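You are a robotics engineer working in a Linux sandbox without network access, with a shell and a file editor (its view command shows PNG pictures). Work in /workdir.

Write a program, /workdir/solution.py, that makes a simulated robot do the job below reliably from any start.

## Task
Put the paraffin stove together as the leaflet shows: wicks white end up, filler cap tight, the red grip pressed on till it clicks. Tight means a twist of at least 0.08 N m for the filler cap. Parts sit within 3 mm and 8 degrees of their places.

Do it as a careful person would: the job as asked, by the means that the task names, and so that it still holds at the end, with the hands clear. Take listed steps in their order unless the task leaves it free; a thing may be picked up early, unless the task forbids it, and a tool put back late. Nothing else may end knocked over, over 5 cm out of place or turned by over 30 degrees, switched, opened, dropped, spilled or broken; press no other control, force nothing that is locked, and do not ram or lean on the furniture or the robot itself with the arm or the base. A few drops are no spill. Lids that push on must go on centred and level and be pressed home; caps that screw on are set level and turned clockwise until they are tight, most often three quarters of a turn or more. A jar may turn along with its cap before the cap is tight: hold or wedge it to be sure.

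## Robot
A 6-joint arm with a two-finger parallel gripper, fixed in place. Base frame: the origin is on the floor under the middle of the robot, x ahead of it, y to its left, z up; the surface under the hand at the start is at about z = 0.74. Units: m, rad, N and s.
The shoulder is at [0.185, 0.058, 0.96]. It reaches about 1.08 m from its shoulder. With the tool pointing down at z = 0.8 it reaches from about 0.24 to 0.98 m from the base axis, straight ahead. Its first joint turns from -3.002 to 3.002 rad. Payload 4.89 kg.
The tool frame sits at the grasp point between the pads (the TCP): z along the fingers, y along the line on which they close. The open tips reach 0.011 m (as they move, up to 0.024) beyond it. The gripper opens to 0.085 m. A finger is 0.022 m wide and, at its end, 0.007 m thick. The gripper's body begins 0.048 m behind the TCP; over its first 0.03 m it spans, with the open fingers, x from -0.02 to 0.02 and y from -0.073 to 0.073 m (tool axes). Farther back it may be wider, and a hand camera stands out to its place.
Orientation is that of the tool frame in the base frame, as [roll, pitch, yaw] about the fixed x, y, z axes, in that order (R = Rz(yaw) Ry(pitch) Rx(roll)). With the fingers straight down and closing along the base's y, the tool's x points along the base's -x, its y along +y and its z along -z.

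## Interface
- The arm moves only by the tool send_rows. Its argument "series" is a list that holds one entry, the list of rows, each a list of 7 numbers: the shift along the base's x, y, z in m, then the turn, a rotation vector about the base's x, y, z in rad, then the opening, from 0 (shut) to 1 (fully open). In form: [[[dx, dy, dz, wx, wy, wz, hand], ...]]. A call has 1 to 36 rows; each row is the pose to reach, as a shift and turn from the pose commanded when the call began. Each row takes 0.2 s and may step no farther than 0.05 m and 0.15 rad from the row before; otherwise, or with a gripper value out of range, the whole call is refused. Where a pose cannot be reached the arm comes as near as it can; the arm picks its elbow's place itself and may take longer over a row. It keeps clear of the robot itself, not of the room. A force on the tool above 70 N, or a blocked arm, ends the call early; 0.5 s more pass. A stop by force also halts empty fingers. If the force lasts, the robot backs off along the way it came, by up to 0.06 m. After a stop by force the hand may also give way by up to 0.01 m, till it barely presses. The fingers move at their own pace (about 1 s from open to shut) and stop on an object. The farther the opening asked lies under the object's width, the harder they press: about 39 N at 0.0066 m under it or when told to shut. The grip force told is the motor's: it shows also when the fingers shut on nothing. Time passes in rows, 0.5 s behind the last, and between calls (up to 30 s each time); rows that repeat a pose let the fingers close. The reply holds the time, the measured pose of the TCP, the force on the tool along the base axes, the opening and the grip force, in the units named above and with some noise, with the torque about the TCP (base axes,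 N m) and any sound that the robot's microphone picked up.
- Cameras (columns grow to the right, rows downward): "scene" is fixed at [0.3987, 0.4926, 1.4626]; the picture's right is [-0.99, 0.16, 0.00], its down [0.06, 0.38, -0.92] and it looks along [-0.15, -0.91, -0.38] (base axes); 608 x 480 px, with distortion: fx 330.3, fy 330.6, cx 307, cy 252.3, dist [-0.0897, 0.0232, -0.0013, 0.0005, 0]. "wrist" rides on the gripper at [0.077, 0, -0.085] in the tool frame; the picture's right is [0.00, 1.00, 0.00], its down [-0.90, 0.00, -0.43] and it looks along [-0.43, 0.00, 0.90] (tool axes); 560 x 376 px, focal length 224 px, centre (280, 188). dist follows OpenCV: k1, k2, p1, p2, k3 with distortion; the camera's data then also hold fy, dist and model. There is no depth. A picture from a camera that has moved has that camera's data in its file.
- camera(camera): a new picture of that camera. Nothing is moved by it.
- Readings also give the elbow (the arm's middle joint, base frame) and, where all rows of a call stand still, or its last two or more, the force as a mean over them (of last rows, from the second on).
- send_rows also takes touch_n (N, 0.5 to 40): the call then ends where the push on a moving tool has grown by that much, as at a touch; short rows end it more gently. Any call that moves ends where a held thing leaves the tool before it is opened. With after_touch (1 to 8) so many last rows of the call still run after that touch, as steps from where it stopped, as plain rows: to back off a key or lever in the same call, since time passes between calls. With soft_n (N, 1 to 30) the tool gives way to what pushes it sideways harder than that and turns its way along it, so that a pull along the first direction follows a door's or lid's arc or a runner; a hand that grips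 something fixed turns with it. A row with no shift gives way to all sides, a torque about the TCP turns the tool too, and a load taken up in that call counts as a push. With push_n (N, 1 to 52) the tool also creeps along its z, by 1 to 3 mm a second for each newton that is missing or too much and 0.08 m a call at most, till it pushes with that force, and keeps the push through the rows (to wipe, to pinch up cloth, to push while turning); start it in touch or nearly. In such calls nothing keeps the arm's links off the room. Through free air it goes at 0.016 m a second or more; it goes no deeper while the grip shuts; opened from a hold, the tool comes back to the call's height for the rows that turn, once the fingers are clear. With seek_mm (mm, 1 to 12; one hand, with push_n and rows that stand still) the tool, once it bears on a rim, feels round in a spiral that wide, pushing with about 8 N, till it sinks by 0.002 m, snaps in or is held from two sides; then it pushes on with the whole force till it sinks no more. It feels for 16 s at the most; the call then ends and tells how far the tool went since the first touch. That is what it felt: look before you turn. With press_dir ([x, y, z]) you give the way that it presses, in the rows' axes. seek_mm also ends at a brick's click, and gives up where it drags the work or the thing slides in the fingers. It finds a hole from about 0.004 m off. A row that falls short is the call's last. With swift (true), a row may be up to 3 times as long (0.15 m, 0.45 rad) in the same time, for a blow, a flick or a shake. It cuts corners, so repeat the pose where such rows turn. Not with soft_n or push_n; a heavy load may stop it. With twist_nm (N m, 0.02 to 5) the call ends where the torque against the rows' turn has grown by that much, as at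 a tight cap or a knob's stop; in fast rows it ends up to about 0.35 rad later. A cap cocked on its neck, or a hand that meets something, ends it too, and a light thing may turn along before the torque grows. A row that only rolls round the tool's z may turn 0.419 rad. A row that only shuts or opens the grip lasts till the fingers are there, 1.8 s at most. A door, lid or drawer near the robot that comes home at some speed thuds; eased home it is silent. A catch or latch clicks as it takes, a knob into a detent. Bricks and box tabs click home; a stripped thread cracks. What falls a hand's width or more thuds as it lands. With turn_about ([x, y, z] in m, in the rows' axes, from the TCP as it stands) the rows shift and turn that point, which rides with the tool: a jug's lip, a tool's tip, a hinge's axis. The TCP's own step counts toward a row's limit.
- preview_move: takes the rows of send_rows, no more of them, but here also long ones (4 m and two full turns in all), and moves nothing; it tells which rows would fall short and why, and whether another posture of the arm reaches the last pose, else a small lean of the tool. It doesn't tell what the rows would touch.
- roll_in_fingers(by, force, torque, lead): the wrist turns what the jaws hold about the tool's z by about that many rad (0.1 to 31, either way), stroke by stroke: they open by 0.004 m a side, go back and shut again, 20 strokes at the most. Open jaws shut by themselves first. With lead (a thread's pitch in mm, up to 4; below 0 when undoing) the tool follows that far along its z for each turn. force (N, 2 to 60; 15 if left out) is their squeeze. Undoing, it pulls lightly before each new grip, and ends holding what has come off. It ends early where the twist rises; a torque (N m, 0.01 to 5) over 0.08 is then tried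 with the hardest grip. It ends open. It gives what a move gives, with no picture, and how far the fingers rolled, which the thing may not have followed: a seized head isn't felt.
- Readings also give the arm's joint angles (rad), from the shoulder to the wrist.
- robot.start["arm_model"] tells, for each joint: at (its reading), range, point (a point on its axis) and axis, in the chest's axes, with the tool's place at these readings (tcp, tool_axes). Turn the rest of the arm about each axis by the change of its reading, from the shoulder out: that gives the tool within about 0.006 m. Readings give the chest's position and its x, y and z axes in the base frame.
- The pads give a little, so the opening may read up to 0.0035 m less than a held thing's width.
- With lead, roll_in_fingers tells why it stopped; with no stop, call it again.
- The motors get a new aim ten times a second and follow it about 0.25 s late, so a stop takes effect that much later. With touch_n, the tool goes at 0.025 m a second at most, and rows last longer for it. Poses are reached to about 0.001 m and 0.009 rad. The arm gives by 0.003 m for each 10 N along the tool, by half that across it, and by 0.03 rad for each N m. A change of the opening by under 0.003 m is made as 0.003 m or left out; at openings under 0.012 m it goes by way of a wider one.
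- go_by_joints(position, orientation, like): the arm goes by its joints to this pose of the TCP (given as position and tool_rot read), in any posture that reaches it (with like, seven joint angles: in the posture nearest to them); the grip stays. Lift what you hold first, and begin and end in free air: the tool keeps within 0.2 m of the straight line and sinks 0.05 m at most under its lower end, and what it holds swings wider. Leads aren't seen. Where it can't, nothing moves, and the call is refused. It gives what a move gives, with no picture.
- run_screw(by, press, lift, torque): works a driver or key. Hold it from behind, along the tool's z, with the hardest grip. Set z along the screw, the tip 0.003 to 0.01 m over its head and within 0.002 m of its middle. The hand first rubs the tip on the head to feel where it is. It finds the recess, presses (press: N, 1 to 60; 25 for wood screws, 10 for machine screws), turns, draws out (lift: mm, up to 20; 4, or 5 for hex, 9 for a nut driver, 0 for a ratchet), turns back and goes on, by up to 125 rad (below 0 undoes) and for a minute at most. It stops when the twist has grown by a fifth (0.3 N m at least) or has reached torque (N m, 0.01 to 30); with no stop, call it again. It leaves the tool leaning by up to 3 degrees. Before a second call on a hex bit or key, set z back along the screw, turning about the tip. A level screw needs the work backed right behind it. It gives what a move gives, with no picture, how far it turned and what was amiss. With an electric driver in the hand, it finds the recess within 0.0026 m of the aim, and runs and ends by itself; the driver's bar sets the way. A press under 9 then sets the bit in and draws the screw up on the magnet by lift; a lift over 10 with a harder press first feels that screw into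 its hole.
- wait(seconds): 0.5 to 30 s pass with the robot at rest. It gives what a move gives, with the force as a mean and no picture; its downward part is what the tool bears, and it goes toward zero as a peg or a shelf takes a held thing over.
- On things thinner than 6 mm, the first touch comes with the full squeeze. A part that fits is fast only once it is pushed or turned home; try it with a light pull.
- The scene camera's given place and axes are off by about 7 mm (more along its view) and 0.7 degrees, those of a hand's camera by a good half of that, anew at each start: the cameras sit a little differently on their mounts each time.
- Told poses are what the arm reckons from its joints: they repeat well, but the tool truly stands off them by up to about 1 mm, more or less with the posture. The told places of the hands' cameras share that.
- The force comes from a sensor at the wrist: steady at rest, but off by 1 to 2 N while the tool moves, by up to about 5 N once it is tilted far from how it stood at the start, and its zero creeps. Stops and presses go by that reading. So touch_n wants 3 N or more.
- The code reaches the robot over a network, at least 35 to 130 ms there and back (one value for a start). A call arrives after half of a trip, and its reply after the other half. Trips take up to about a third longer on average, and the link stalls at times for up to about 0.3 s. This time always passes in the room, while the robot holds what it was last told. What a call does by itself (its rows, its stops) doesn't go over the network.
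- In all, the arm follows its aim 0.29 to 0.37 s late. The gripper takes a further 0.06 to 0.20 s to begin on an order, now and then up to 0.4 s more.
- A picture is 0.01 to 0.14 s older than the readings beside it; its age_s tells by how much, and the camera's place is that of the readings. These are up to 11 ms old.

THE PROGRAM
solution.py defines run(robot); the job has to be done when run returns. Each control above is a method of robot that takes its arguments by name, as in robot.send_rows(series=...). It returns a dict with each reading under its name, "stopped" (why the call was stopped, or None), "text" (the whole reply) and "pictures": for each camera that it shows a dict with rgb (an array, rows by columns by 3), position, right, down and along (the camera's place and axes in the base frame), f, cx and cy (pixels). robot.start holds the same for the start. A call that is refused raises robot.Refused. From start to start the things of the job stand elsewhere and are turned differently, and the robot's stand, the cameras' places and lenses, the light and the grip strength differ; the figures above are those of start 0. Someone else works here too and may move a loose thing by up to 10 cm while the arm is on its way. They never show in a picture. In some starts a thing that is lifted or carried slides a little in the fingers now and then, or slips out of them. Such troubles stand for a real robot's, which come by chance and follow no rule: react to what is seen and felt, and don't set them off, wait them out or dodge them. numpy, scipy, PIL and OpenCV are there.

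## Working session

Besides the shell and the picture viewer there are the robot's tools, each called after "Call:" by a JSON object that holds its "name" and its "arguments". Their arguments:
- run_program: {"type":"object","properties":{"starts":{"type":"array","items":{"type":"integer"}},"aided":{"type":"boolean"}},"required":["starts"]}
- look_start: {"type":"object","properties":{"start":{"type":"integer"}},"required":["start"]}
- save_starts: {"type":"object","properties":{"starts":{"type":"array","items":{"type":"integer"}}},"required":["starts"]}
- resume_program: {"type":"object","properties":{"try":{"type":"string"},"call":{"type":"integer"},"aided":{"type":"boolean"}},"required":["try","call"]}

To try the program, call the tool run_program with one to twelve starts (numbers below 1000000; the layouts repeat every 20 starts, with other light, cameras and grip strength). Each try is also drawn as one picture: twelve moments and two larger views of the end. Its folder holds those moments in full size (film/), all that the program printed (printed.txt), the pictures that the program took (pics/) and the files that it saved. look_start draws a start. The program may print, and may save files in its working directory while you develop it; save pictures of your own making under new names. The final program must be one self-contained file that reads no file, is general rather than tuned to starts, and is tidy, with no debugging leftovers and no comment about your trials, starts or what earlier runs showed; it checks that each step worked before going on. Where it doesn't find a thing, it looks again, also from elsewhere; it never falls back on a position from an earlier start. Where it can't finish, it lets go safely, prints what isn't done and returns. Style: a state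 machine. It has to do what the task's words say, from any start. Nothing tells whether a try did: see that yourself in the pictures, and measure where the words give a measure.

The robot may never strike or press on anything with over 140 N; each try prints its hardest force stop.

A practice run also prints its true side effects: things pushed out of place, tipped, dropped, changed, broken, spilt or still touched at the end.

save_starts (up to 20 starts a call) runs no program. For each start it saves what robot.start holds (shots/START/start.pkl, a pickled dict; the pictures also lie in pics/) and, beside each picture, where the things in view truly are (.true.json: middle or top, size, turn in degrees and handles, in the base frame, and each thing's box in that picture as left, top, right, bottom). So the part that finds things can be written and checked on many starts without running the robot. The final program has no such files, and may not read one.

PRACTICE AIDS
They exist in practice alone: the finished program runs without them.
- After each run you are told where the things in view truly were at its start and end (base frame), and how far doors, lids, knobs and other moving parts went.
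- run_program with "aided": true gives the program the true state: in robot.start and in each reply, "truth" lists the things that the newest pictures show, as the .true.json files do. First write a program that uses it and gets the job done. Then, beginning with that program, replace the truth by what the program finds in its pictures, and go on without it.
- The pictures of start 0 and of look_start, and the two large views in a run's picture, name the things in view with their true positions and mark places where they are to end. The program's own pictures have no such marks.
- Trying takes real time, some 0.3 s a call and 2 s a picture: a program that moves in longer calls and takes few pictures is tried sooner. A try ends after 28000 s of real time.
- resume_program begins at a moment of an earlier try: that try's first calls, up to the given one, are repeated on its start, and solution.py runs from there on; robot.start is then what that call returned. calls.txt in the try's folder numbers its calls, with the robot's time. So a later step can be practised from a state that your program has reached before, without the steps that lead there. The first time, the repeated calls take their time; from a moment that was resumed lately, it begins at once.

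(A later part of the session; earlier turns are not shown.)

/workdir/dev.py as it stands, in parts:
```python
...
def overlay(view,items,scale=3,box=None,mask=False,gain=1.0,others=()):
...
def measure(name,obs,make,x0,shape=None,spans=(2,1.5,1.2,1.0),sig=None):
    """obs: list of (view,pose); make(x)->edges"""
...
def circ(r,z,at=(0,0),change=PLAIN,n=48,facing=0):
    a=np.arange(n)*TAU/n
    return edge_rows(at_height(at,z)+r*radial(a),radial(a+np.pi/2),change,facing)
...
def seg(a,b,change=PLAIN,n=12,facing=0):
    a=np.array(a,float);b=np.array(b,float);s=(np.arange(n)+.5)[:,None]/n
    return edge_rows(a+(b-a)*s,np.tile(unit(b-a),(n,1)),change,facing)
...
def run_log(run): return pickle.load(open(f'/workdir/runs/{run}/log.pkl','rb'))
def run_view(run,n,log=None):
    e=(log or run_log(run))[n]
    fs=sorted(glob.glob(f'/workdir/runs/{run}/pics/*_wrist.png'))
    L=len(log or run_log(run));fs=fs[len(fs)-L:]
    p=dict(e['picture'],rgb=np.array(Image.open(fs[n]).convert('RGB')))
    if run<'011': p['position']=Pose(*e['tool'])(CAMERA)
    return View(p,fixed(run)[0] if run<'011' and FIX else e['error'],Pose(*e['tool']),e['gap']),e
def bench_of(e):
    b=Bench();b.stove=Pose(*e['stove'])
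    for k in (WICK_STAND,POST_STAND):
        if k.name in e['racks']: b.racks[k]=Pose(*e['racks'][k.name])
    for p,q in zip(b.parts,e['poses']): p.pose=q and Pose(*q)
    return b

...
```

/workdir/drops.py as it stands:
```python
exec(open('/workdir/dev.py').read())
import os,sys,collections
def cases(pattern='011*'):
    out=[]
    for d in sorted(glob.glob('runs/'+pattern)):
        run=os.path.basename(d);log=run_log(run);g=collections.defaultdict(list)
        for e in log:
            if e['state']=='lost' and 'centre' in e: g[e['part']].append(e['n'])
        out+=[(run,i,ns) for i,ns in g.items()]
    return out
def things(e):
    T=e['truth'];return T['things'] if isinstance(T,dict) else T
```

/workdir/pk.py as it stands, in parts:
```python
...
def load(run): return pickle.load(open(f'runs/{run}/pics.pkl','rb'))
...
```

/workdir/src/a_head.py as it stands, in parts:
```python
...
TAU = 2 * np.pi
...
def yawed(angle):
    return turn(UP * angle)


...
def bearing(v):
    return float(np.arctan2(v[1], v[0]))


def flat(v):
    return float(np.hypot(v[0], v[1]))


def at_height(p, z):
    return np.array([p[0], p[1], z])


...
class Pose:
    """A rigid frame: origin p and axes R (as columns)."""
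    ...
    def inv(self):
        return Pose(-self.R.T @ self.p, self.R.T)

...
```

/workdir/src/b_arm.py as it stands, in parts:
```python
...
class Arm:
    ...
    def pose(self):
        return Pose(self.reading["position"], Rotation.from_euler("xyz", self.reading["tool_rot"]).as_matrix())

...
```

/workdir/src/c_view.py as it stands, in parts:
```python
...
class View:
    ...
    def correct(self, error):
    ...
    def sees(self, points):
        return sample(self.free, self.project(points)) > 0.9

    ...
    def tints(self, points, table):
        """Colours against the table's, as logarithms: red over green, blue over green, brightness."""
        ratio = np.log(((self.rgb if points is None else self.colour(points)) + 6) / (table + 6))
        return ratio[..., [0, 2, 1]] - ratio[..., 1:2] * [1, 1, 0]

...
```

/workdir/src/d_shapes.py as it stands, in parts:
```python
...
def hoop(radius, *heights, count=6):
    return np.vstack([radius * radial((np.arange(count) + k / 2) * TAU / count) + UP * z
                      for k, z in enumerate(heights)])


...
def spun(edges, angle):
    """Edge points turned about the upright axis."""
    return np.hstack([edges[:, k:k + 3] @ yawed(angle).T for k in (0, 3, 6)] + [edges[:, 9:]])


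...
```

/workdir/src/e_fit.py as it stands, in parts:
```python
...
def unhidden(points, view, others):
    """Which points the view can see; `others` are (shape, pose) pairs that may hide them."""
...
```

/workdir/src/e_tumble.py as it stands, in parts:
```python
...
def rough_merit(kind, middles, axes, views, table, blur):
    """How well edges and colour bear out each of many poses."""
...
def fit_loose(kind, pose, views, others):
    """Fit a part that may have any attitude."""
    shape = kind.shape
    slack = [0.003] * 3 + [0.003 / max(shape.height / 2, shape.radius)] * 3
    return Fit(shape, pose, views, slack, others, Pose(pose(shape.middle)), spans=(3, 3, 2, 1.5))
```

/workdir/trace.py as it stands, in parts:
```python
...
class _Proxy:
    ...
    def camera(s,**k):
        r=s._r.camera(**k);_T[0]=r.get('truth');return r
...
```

View /workdir/v/a.png

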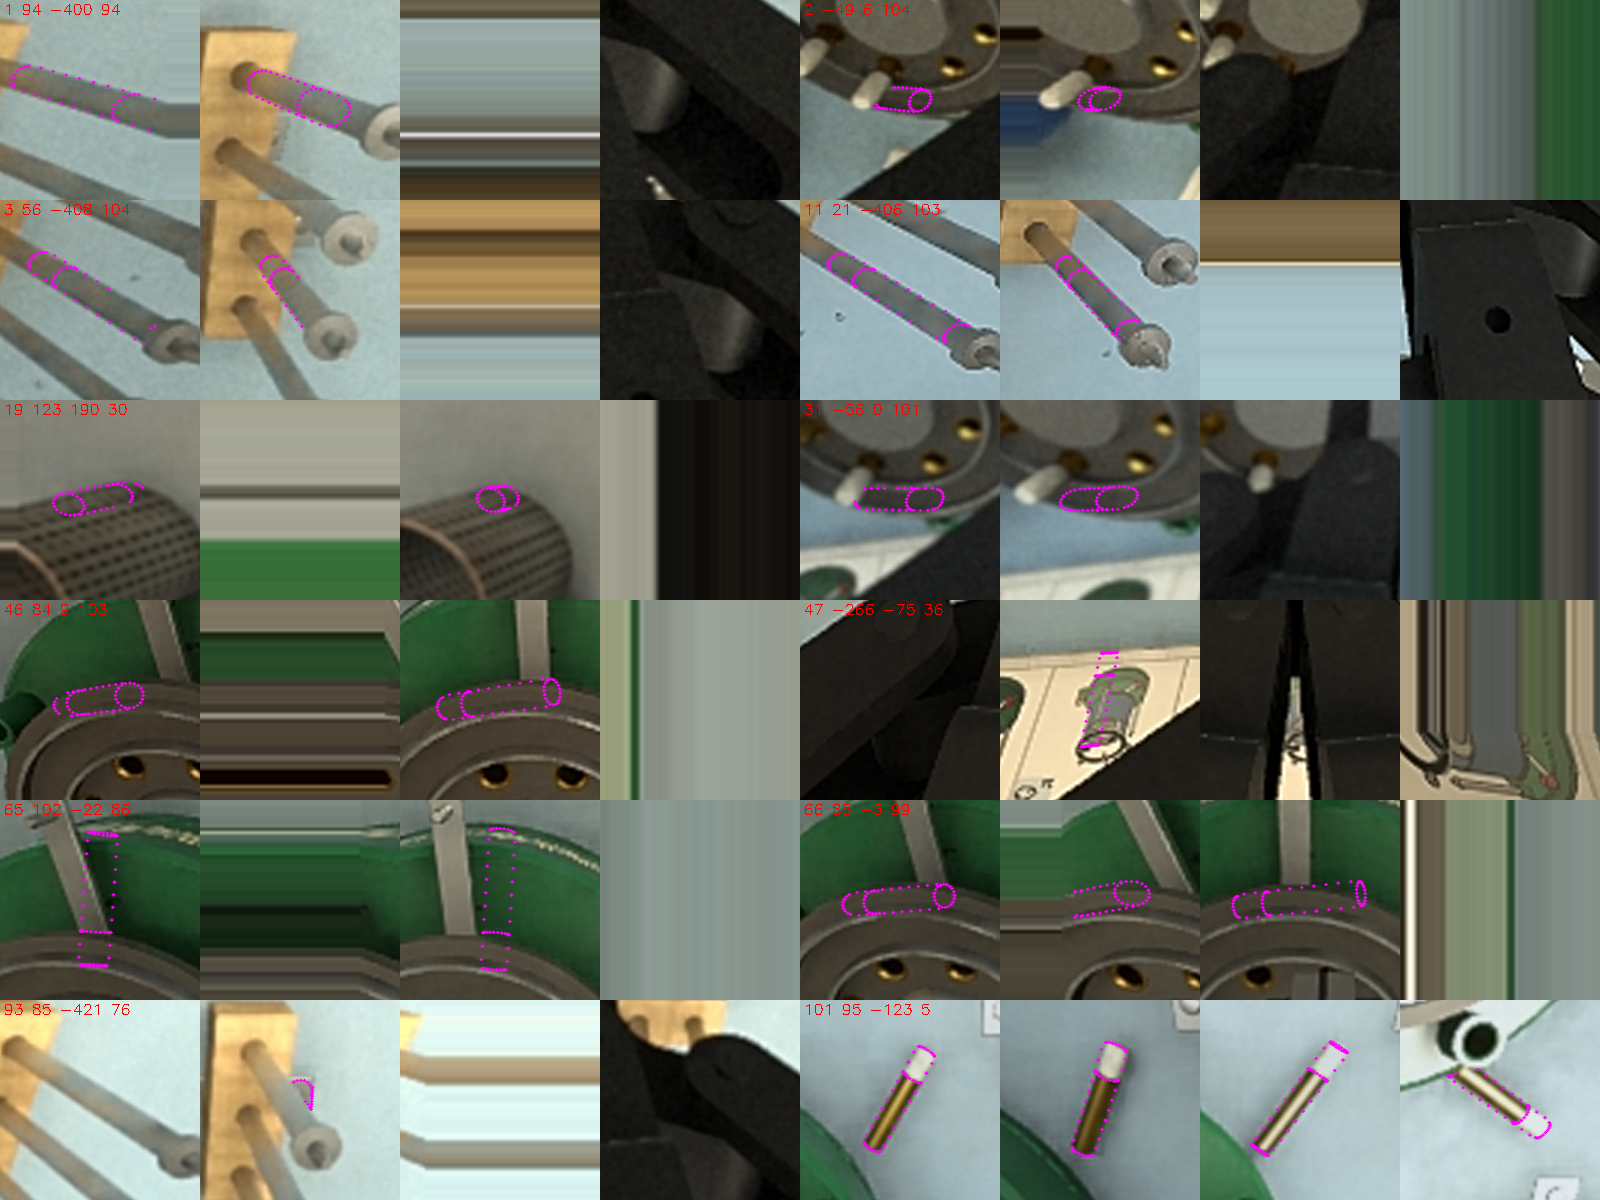

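```bash
cd /workdir && cat > t27.py <<'EOF'
import os
os.environ['OMP_NUM_THREADS']=os.environ['OPENBLAS_NUM_THREADS']='1'
exec(open('/workdir/drops.py').read())
C=cases();out={};old=collections.defaultdict(list)
for k,(run,i,ns) in enumerate(C):
    log=run_log(run);V=[run_view(run,n,log)[0] for n in ns];e=log[ns[0]];b=bench_of(e);part=b.parts[i];kind=part.kind;sh=kind.shape
    w=kind.name.split()
    T={}
    for n in ns:
        for t in things(log[n]):
            if w[-1] in t['name'] and (w[-1]!='sleeve' or w[0] in t['name']): T[tuple(np.round(np.array(t['centre'])/.006))]=t
    known=[p.pose(sh.middle) for p in b.parts if p.kind is kind and p.pose]+old[run,kind.name]
    T=[t for t in T.values() if all(np.linalg.norm(t['centre']-q)>.006 for q in known)]
    if not T: print(k,kind.name,'no truth');continue
    t=T[0];old[run,kind.name]+=[np.array(t['centre'])]
    a=np.arange(0,TAU,.03);sp=np.arange(0,kind.period,.05) if kind.period else [0]
    ax=Rotation.from_euler('ZYZ',[(x,np.radians(t['tilt']),s) for x in a for s in sp]).as_matrix()
    mid=np.tile(t['centre'],(len(ax),1)).astype(float)
    if kind.period: mid+=ax@np.array([.01,0,0])*0
    m=rough_merit(kind,mid,ax,V,e['table'],3 if kind.period else 1.5)
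    fs=[fit_loose(kind,Pose(mid[j]-ax[j]@sh.middle,ax[j]),V,b.things(part)) for j in np.argsort(-m)[:4]]
    f=max(fs,key=lambda f:f.support);out[k]=(f.pose.p,f.pose.R,t['centre'],t['tilt'])
    print(k,kind.name[:7],len(T),'tilt',t['tilt'],'%.0f sup %.2f n%d'%(np.degrees(f.pose.tilt),f.support,f.count),np.round(1000*(f.pose(sh.middle)-t['centre']),0),end=' || ' if k%3<2 else '\n')
pickle.dump(out,open('true.pkl','wb'))
EOF
python3 t27.py
```

```text
0 red grip no truth
1 wick 1 tilt 0 3 sup 0.81 n123 [-0.  1. -1.] || 2 wick 1 tilt 0 1 sup 0.90 n160 [ 0.  0. -2.]
3 wick 1 tilt 90 89 sup 0.72 n245 [ 0. -2. -1.] || 4 small s 1 tilt 0 0 sup 0.90 n795 [ 1. -0. -0.] || 5 flame s 1 tilt 0 2 sup 0.67 n159 [ 1. -0.  1.]
6 large s 1 tilt 180 180 sup 0.96 n292 [ 0.  0. -1.] || 7 heat sh 1 tilt 0 0 sup 0.76 n1065 [ 0. -0. -1.] || 8 pot rin 1 tilt 0 1 sup 0.36 n1475 [ 0.  1. -1.]
9 filler cap no truth
10 red grip no truth
11 wick 1 tilt 90 90 sup 0.85 n197 [-0. -0. -1.]
12 wick 1 tilt 0 1 sup 0.91 n160 [-0.  0. -2.] || 13 wick 1 tilt 0 1 sup 0.86 n240 [-0.  0.  0.] || 14 small s 1 tilt 7 7 sup 0.93 n695 [-0. -0. -0.]
15 flame s 1 tilt 0 2 sup 0.95 n398 [-1. -0. -1.] || 16 large s 1 tilt 180 180 sup 0.92 n726 [-1.  0. -0.] || 17 heat sh 1 tilt 20 21 sup 0.82 n1024 [0. 0. 1.]
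18 pot rin 1 tilt 37 35 sup 0.48 n1407 [ 1.  1. -1.] || 19 wick 1 tilt 90 89 sup 0.88 n259 [-0. -2.  0.] || 20 wick 1 tilt 0 3 sup 0.65 n140 [-2.  1. -1.]
21 wick 1 tilt 90 91 sup 0.87 n336 [-2. -1. -1.] || 22 small s 1 tilt 0 0 sup 0.82 n665 [-1. -0. -1.] || 23 flame s 1 tilt 37 38 sup 0.74 n261 [-1. -0. -1.]
24 large s 1 tilt 0 0 sup 0.80 n1155 [-1. -0. -1.] || 25 heat sh 1 tilt 90 90 sup 0.77 n805 [-1. -1. -1.] || 26 pot rin 1 tilt 0 1 sup 0.36 n1477 [-2.  0. -0.]
27 filler cap no truth
28 red grip no truth
29 wick 1 tilt 90 87 sup 0.72 n259 [ 1.  0. -1.]
30 wick 1 tilt 21 20 sup 0.71 n110 [-0. -2. -1.] || 31 wick 1 tilt 90 89 sup 0.21 n173 [-8. -4.  1.] || 32 post 1 tilt 88 89 sup 0.61 n327 [ 1. -1.  0.]
33 post 1 tilt 89 89 sup 0.49 n306 [-0. -1. -3.] || 34 post 1 tilt 0 0 sup 0.87 n304 [0. 0. 1.] || 35 pot rin 1 tilt 0 1 sup 0.39 n1476 [-2.  1.  0.]
36 red grip no truth
37 wick 1 tilt 90 90 sup 0.87 n319 [ 1.  0. -1.] || 38 wick 2 tilt 90 90 sup 0.85 n308 [1. 1. 0.]
39 wick 2 tilt 0 1 sup 0.87 n124 [-0.  1. -2.] || 40 small s 1 tilt 90 89 sup 0.88 n722 [ 0.  0. -0.] || 41 flame s 1 tilt 151 151 sup 1.00 n82 [1. 1. 1.]
42 large s 1 tilt 0 0 sup 0.92 n1132 [-0.  0. -1.] || 43 heat sh 1 tilt 0 0 sup 0.83 n1113 [-0.  0. -0.] || 44 pot rin 1 tilt 0 3 sup 0.39 n1433 [ 1.  1. -2.]
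45 filler cap no truth
46 wick 1 tilt 0 1 sup 0.96 n160 [-1. -1. -2.] || 47 wick 1 tilt 118 119 sup 0.92 n311 [-1. -1. -1.]
48 wick 1 tilt 0 0 sup 0.92 n140 [ 0. -1. -1.] || 49 post 1 tilt 89 89 sup 0.66 n311 [-0. -2. -1.] || 50 post 1 tilt 65 65 sup 0.85 n356 [-0. -1.  1.]
51 post 1 tilt 89 88 sup 0.55 n330 [ 0. -0. -3.] || 52 pot rin 1 tilt 62 63 sup 0.40 n1123 [-2. -0.  1.] || 53 filler  1 tilt 0 3 sup 0.71 n240 [ 1.  0. -2.]
54 red gri 1 tilt 90 82 sup 0.58 n270 [-0.  1.  2.] || 55 wick 1 tilt 0 0 sup 0.82 n160 [ 1.  1. -1.] || 56 wick 1 tilt 97 98 sup 0.83 n296 [1. 1. 1.]
57 wick 1 tilt 90 91 sup 0.82 n291 [ 0.  1. -0.] || 58 small s 1 tilt 90 90 sup 0.83 n700 [ 1. -0. -1.] || 59 flame s 1 tilt 0 1 sup 0.86 n394 [ 1.  0. -2.]
60 large s 1 tilt 0 0 sup 0.85 n1151 [ 0.  0. -1.] || 61 heat sh 1 tilt 0 0 sup 0.71 n1098 [ 1. -0. -1.] || 62 pot rin 1 tilt 0 4 sup 0.35 n1476 [ 0. -0. -0.]
63 filler cap no truth
64 wick 1 tilt 0 0 sup 0.91 n160 [ 0.  0. -2.] || 65 wick 1 tilt 0 1 sup 0.95 n160 [ 0. -0. -1.]
66 wick 1 tilt 0 1 sup 0.91 n160 [ 1.  0. -2.] || 67 post 1 tilt 88 87 sup 0.82 n314 [-0.  0. -2.] || 68 post 1 tilt 19 19 sup 0.96 n301 [ 0. -0.  0.]
69 pot rin 1 tilt 78 78 sup 0.47 n1124 [-2.  1. -2.] || 70 filler cap no truth
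71 red grip no truth
72 wick 1 tilt 91 90 sup 0.82 n267 [-0. -0. -0.] || 73 wick 1 tilt 0 1 sup 0.83 n140 [-1.  1. -1.] || 74 wick 1 tilt 90 88 sup 0.88 n258 [ 1. -1. -0.]
75 small s 1 tilt 90 90 sup 0.87 n542 [-1. -0. -1.] || 76 flame s 1 tilt 0 0 sup 0.94 n397 [-1. -1. -1.] || 77 large s 1 tilt 11 11 sup 0.89 n331 [ 0. -1. -1.]
78 heat sh 1 tilt 0 0 sup 0.81 n1109 [-1. -1. -1.] || 79 pot rin 1 tilt 0 2 sup 0.42 n1489 [ 0.  1. -2.] || 80 filler cap no truth
81 red grip no truth
82 wick 1 tilt 0 1 sup 0.80 n250 [ 0.  0. -1.] || 83 wick 1 tilt 91 93 sup 0.76 n241 [-0.  1. -0.]
84 wick 2 tilt 90 87 sup 0.75 n147 [-1.  2.  1.] || 85 small s 1 tilt 90 90 sup 0.78 n600 [-0. -0. -1.] || 86 flame s 1 tilt 0 1 sup 0.92 n397 [ 0. -0. -2.]
87 large s 1 tilt 3 4 sup 0.81 n449 [0. 0. 0.] || 88 heat sh 1 tilt 22 22 sup 0.75 n961 [-0. -0. -0.] || 89 pot rin 1 tilt 30 32 sup 0.42 n538 [-3. -0. -1.]
90 filler cap no truth
91 wick 1 tilt 90 91 sup 0.90 n300 [1. 2. 0.] || 92 wick 1 tilt 0 1 sup 0.84 n160 [ 0.  1. -2.]
93 wick 1 tilt 0 2 sup 0.90 n162 [ 0.  2. -2.] || 94 small s 1 tilt 0 0 sup 0.86 n763 [ 1.  0. -1.] || 95 flame s 1 tilt 0 0 sup 0.91 n395 [ 0.  1. -2.]
96 large s 1 tilt 0 0 sup 0.88 n1133 [ 1.  0. -1.] || 97 heat sh 1 tilt 3 3 sup 0.61 n531 [ 2.  0. -2.] || 98 pot rin 1 tilt 0 4 sup 0.36 n1520 [ 0. -2. -0.]
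99 filler  1 tilt 180 176 sup 0.88 n295 [-1. -1.  1.] || 100 wick 1 tilt 90 87 sup 0.81 n272 [-0. -3.  0.] || 101 wick 1 tilt 0 1 sup 0.72 n140 [ 1. -0. -0.]
102 wick 1 tilt 90 91 sup 0.88 n313 [-0. -2.  0.] || 103 post 2 tilt 89 88 sup 0.77 n326 [ 0. -2. -2.] || 104 post 3 tilt 90 90 sup 0.80 n303 [ 2. -2. -0.]
105 pot rin 1 tilt 23 25 sup 0.52 n1304 [-2.  2. -2.] || 
```

```bash
cd /workdir && cat > t28.py <<'EOF'
exec(open('/workdir/drops.py').read())
C=cases();F=pickle.load(open('true.pkl','rb'))
rows=[]
for k,sc in ((33,3),(51,3),(99,7),(54,7),(56,5)):
    run,i,ns=C[k];log=run_log(run);b=bench_of(log[ns[0]]);part=b.parts[i];kind=part.kind
    po=Pose(*F[k][:2]);ims=[]
    for n in ns:
        v=run_view(run,n,log)[0];ims.append(overlay(v,[(kind.shape,po)],sc,300,others=b.things(part)))
    rows.append(np.hstack(ims))
cv2.imwrite('v/a.png',np.vstack(rows))
for name,ks,zs in (('white',range(len(C)),(0.05,0.055)),('brass',range(len(C)),(0.008,0.018,0.028,0.038)),('post',range(len(C)),(.02,.04,.06,.08,.1,.12))):
  for up in (0,1):
    A=[]
    for k in ks:
        run,i,ns=C[k]
        if k not in F or k==31 or not((2<=i<10) if name!='post' else 14<=i<17): continue
        po=Pose(*F[k][:2])
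        if (po.tilt<.5)!=up: continue
        log=run_log(run);b=bench_of(log[ns[0]]);P=po(hoop(.002,*zs,count=3))
        for n in ns:
            v=run_view(run,n,log)[0];A.append(v.tints(P,log[n]['table'])[unhidden(P,v,b.things(b.parts[i]))])
    A=np.vstack(A);print(name,'upright' if up else 'lying',len(A),np.round(np.percentile(A,[5,20,50,80,95],axis=0).T,2).tolist())
EOF
python3 t28.py
```

```text
white lying 452 [[0.09, 0.11, 0.14, 0.16, 0.18], [-0.21, -0.17, -0.15, -0.11, -0.03], [-0.36, -0.02, 0.16, 0.29, 0.4]]
white upright 511 [[0.1, 0.14, 0.15, 0.16, 0.17], [-0.19, -0.17, -0.15, -0.14, -0.09], [-0.28, -0.06, 0.13, 0.25, 0.32]]
brass lying 929 [[0.16, 0.21, 0.3, 0.35, 0.39], [-1.16, -0.95, -0.75, -0.49, -0.22], [-1.17, -0.81, -0.37, 0.03, 0.23]]
brass upright 521 [[0.15, 0.18, 0.29, 0.42, 0.52], [-1.14, -0.96, -0.49, -0.2, -0.15], [-1.47, -1.06, -0.74, -0.24, 0.04]]
post lying 693 [[0.04, 0.08, 0.1, 0.12, 0.13], [-0.1, -0.07, -0.05, -0.03, -0.0], [-0.63, -0.4, -0.03, 0.22, 0.33]]
post upright 152 [[0.01, 0.07, 0.12, 0.24, 0.3], [-0.34, -0.25, -0.09, -0.04, -0.01], [-0.55, -0.45, -0.35, -0.23, 0.46]]
```

View /workdir/v/a.png

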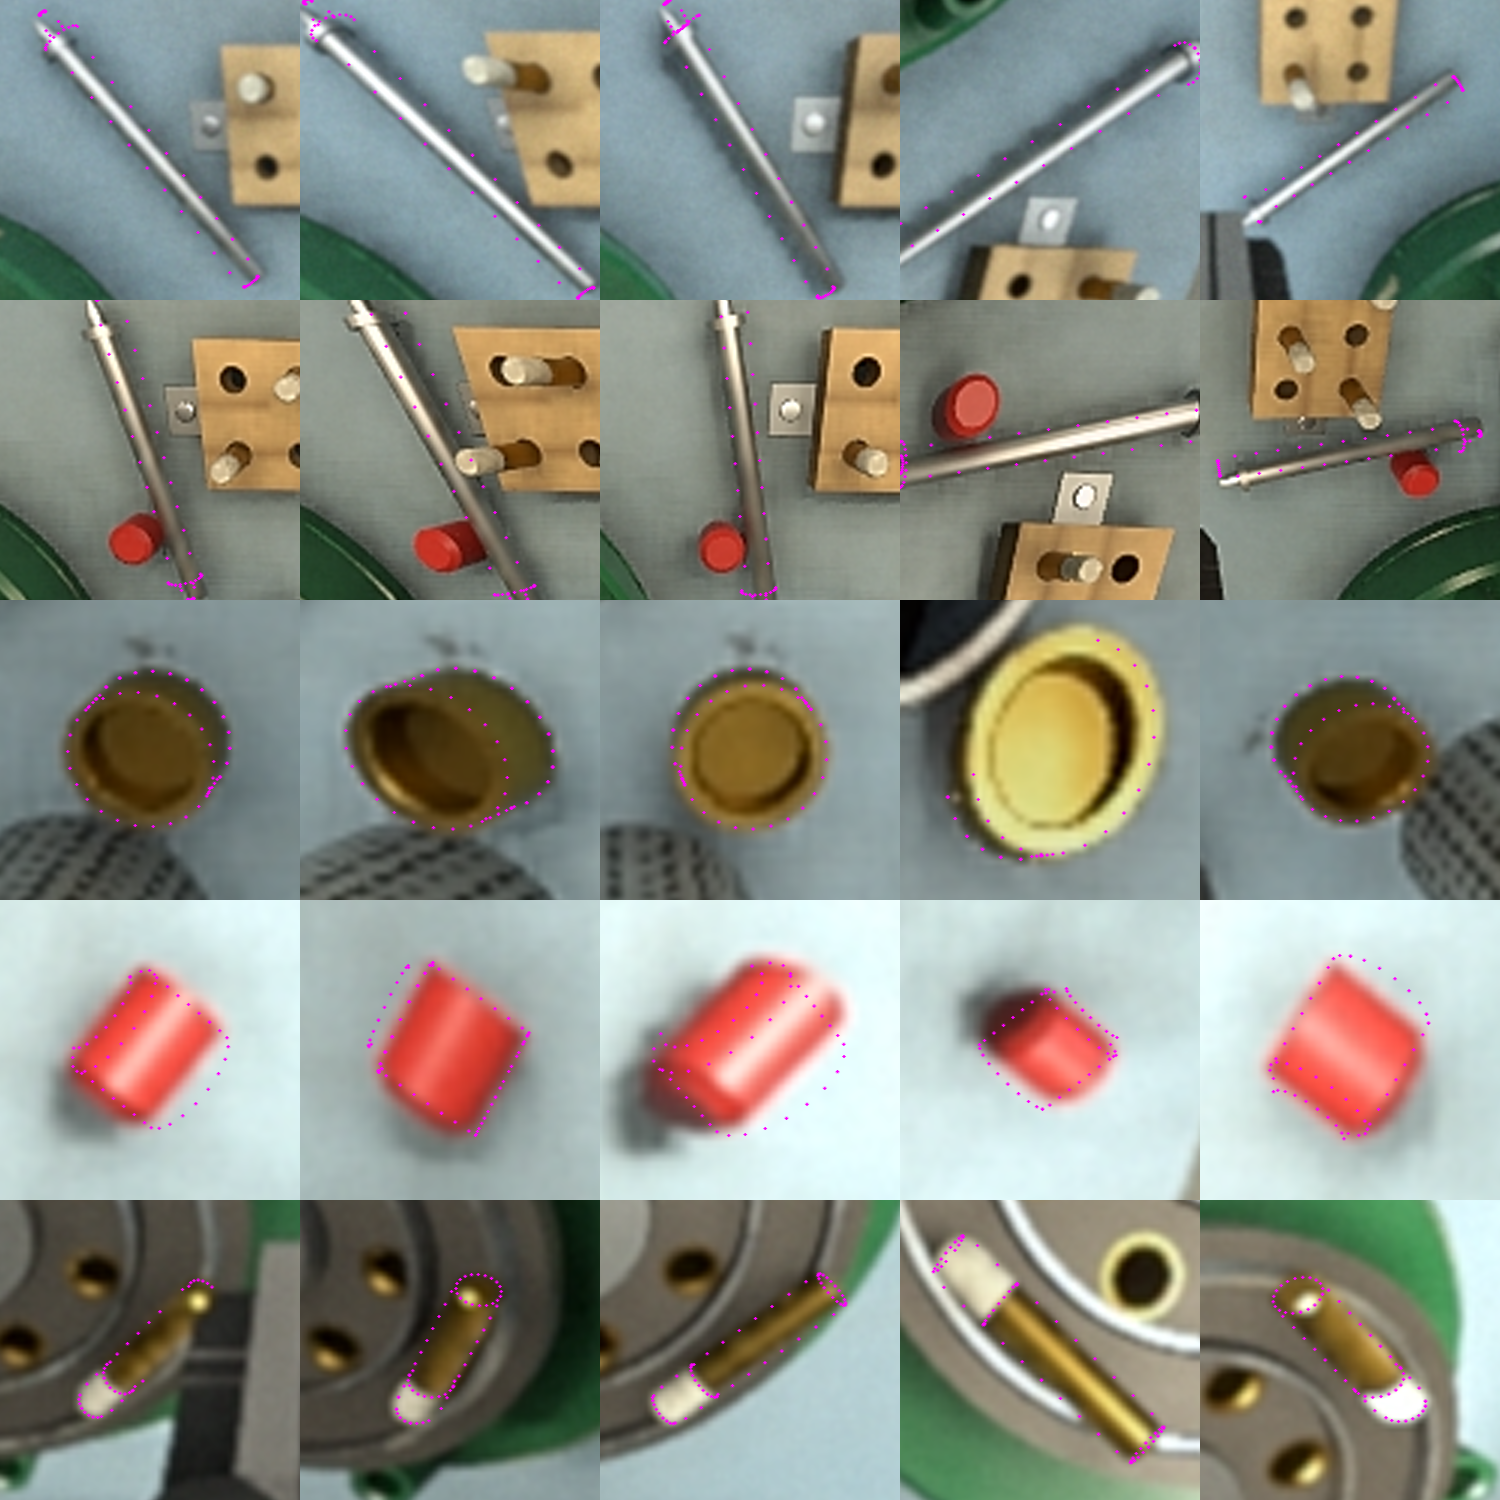

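```bash
cd /workdir && cat > t29.py <<'EOF'
exec(open('/workdir/drops.py').read())
run='011_start44';log=run_log(run)
ims=[cv2.resize(run_view(run,n,log)[0].picture['rgb'][...,::-1],None,fx=1.3,fy=1.3,interpolation=cv2.INTER_CUBIC) for n in (0,1,4,5)]
cv2.imwrite('v/a.png',np.vstack([np.hstack(ims[:2]),np.hstack(ims[2:4])]))
C=cases();F=pickle.load(open('true.pkl','rb'))
run,i,ns=C[99];log=run_log(run);obs=[(run_view(run,n,log)[0],Pose(*F[99][:2])) for n in ns]
measure('cap bore',obs,lambda x:circ(x[0],x[1]),[.0125,0])
measure('cap bottom',obs,lambda x:circ(x[0],x[1]),[.0115,0.008],sig=[.002,.004])
EOF
python3 t29.py
```

```text
cap bore       [13.07  0.22] med 0.27 sup 0.68 240
cap bottom     [11.67 10.55] med 0.33 sup 0.56 240
```

View /workdir/v/a.png

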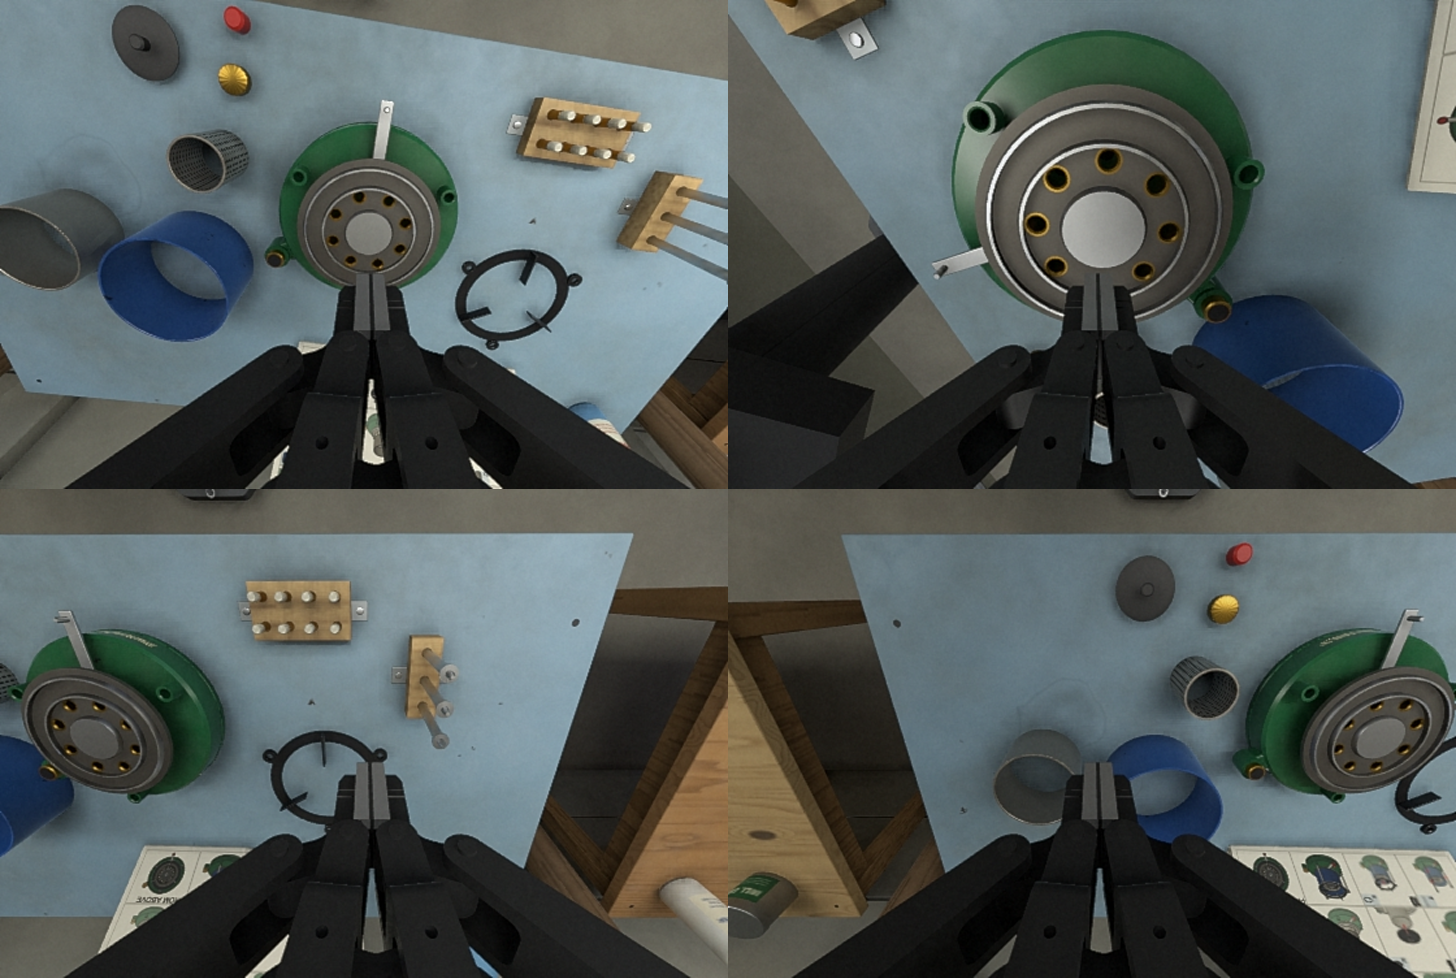

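```bash
cd /workdir && cat > t30.py <<'EOF'
exec(open('/workdir/drops.py').read())
run='011_start44';log=run_log(run);b=bench_of(log[7]);S=b.stove
V=[run_view(run,n,log)[0] for n in range(6)]
for v in V: v.correct(log[7]['error'])
def hit(v,px,z=.741):
    d=v.camera.R@[(px[0]-v.picture['cx'])/v.picture['f'],(px[1]-v.picture['cy'])/v.picture['f'],1];return v.camera.p+d*(z-v.camera.p[2])/d[2]
a,c=hit(V[4],(111.5,274.6)),hit(V[5],(387,274.6));print(S.inv()(a),S.inv()(c),flat(a-c))
P=Pose(at_height((a+c)/2,.74),yawed(bearing(c-a)-np.pi/2))
def make(x):
    w=x[3]/2;u=np.array([-np.sin(x[4]),0,np.cos(x[4])])*.12;f=np.array([0,0,x[5]])
    e=np.vstack([seg(f+[0,-w,0],f+[0,w,0],FROM_WHITE,60),seg(f+[0,w,0],f+[0,w,0]+u,FROM_WHITE,20),seg(f+[0,-w,0]+u,f+[0,-w,0],FROM_WHITE,20)])
    e=spun(e,x[2]);e[:,:2]+=x[:2];return e
FROM_WHITE=(-.8,-.5,0)
x=measure('leaflet',[(v,P) for v in V],make,[0,0,0,flat(a-c),.3,.002],spans=(5,3,2,1.5),sig=[.05,.05,.1,.1,.5,.01])
pts=P(np.array([[-.003,y,.008] for y in np.linspace(-.2,.2,40)]))
A=np.vstack([v.tints(pts,log[7]['table'])[v.sees(pts)] for v in V]);print(np.percentile(A,[5,50,95],axis=0).T)
EOF
python3 t30.py
```

```text
[-0.2769  0.0917  0.0009] [-0.2773  0.0838  0.0009] 0.007898883672020024
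leaflet        [ 38.28 -16.82   6.76 -12.31 960.51 -14.8 ] med 0.13 sup 0.11 269
[[-0.2097  0.1553  0.1661]
 [-0.1477 -0.1294  0.3403]
 [-0.6705  0.0547  0.1858]]
```

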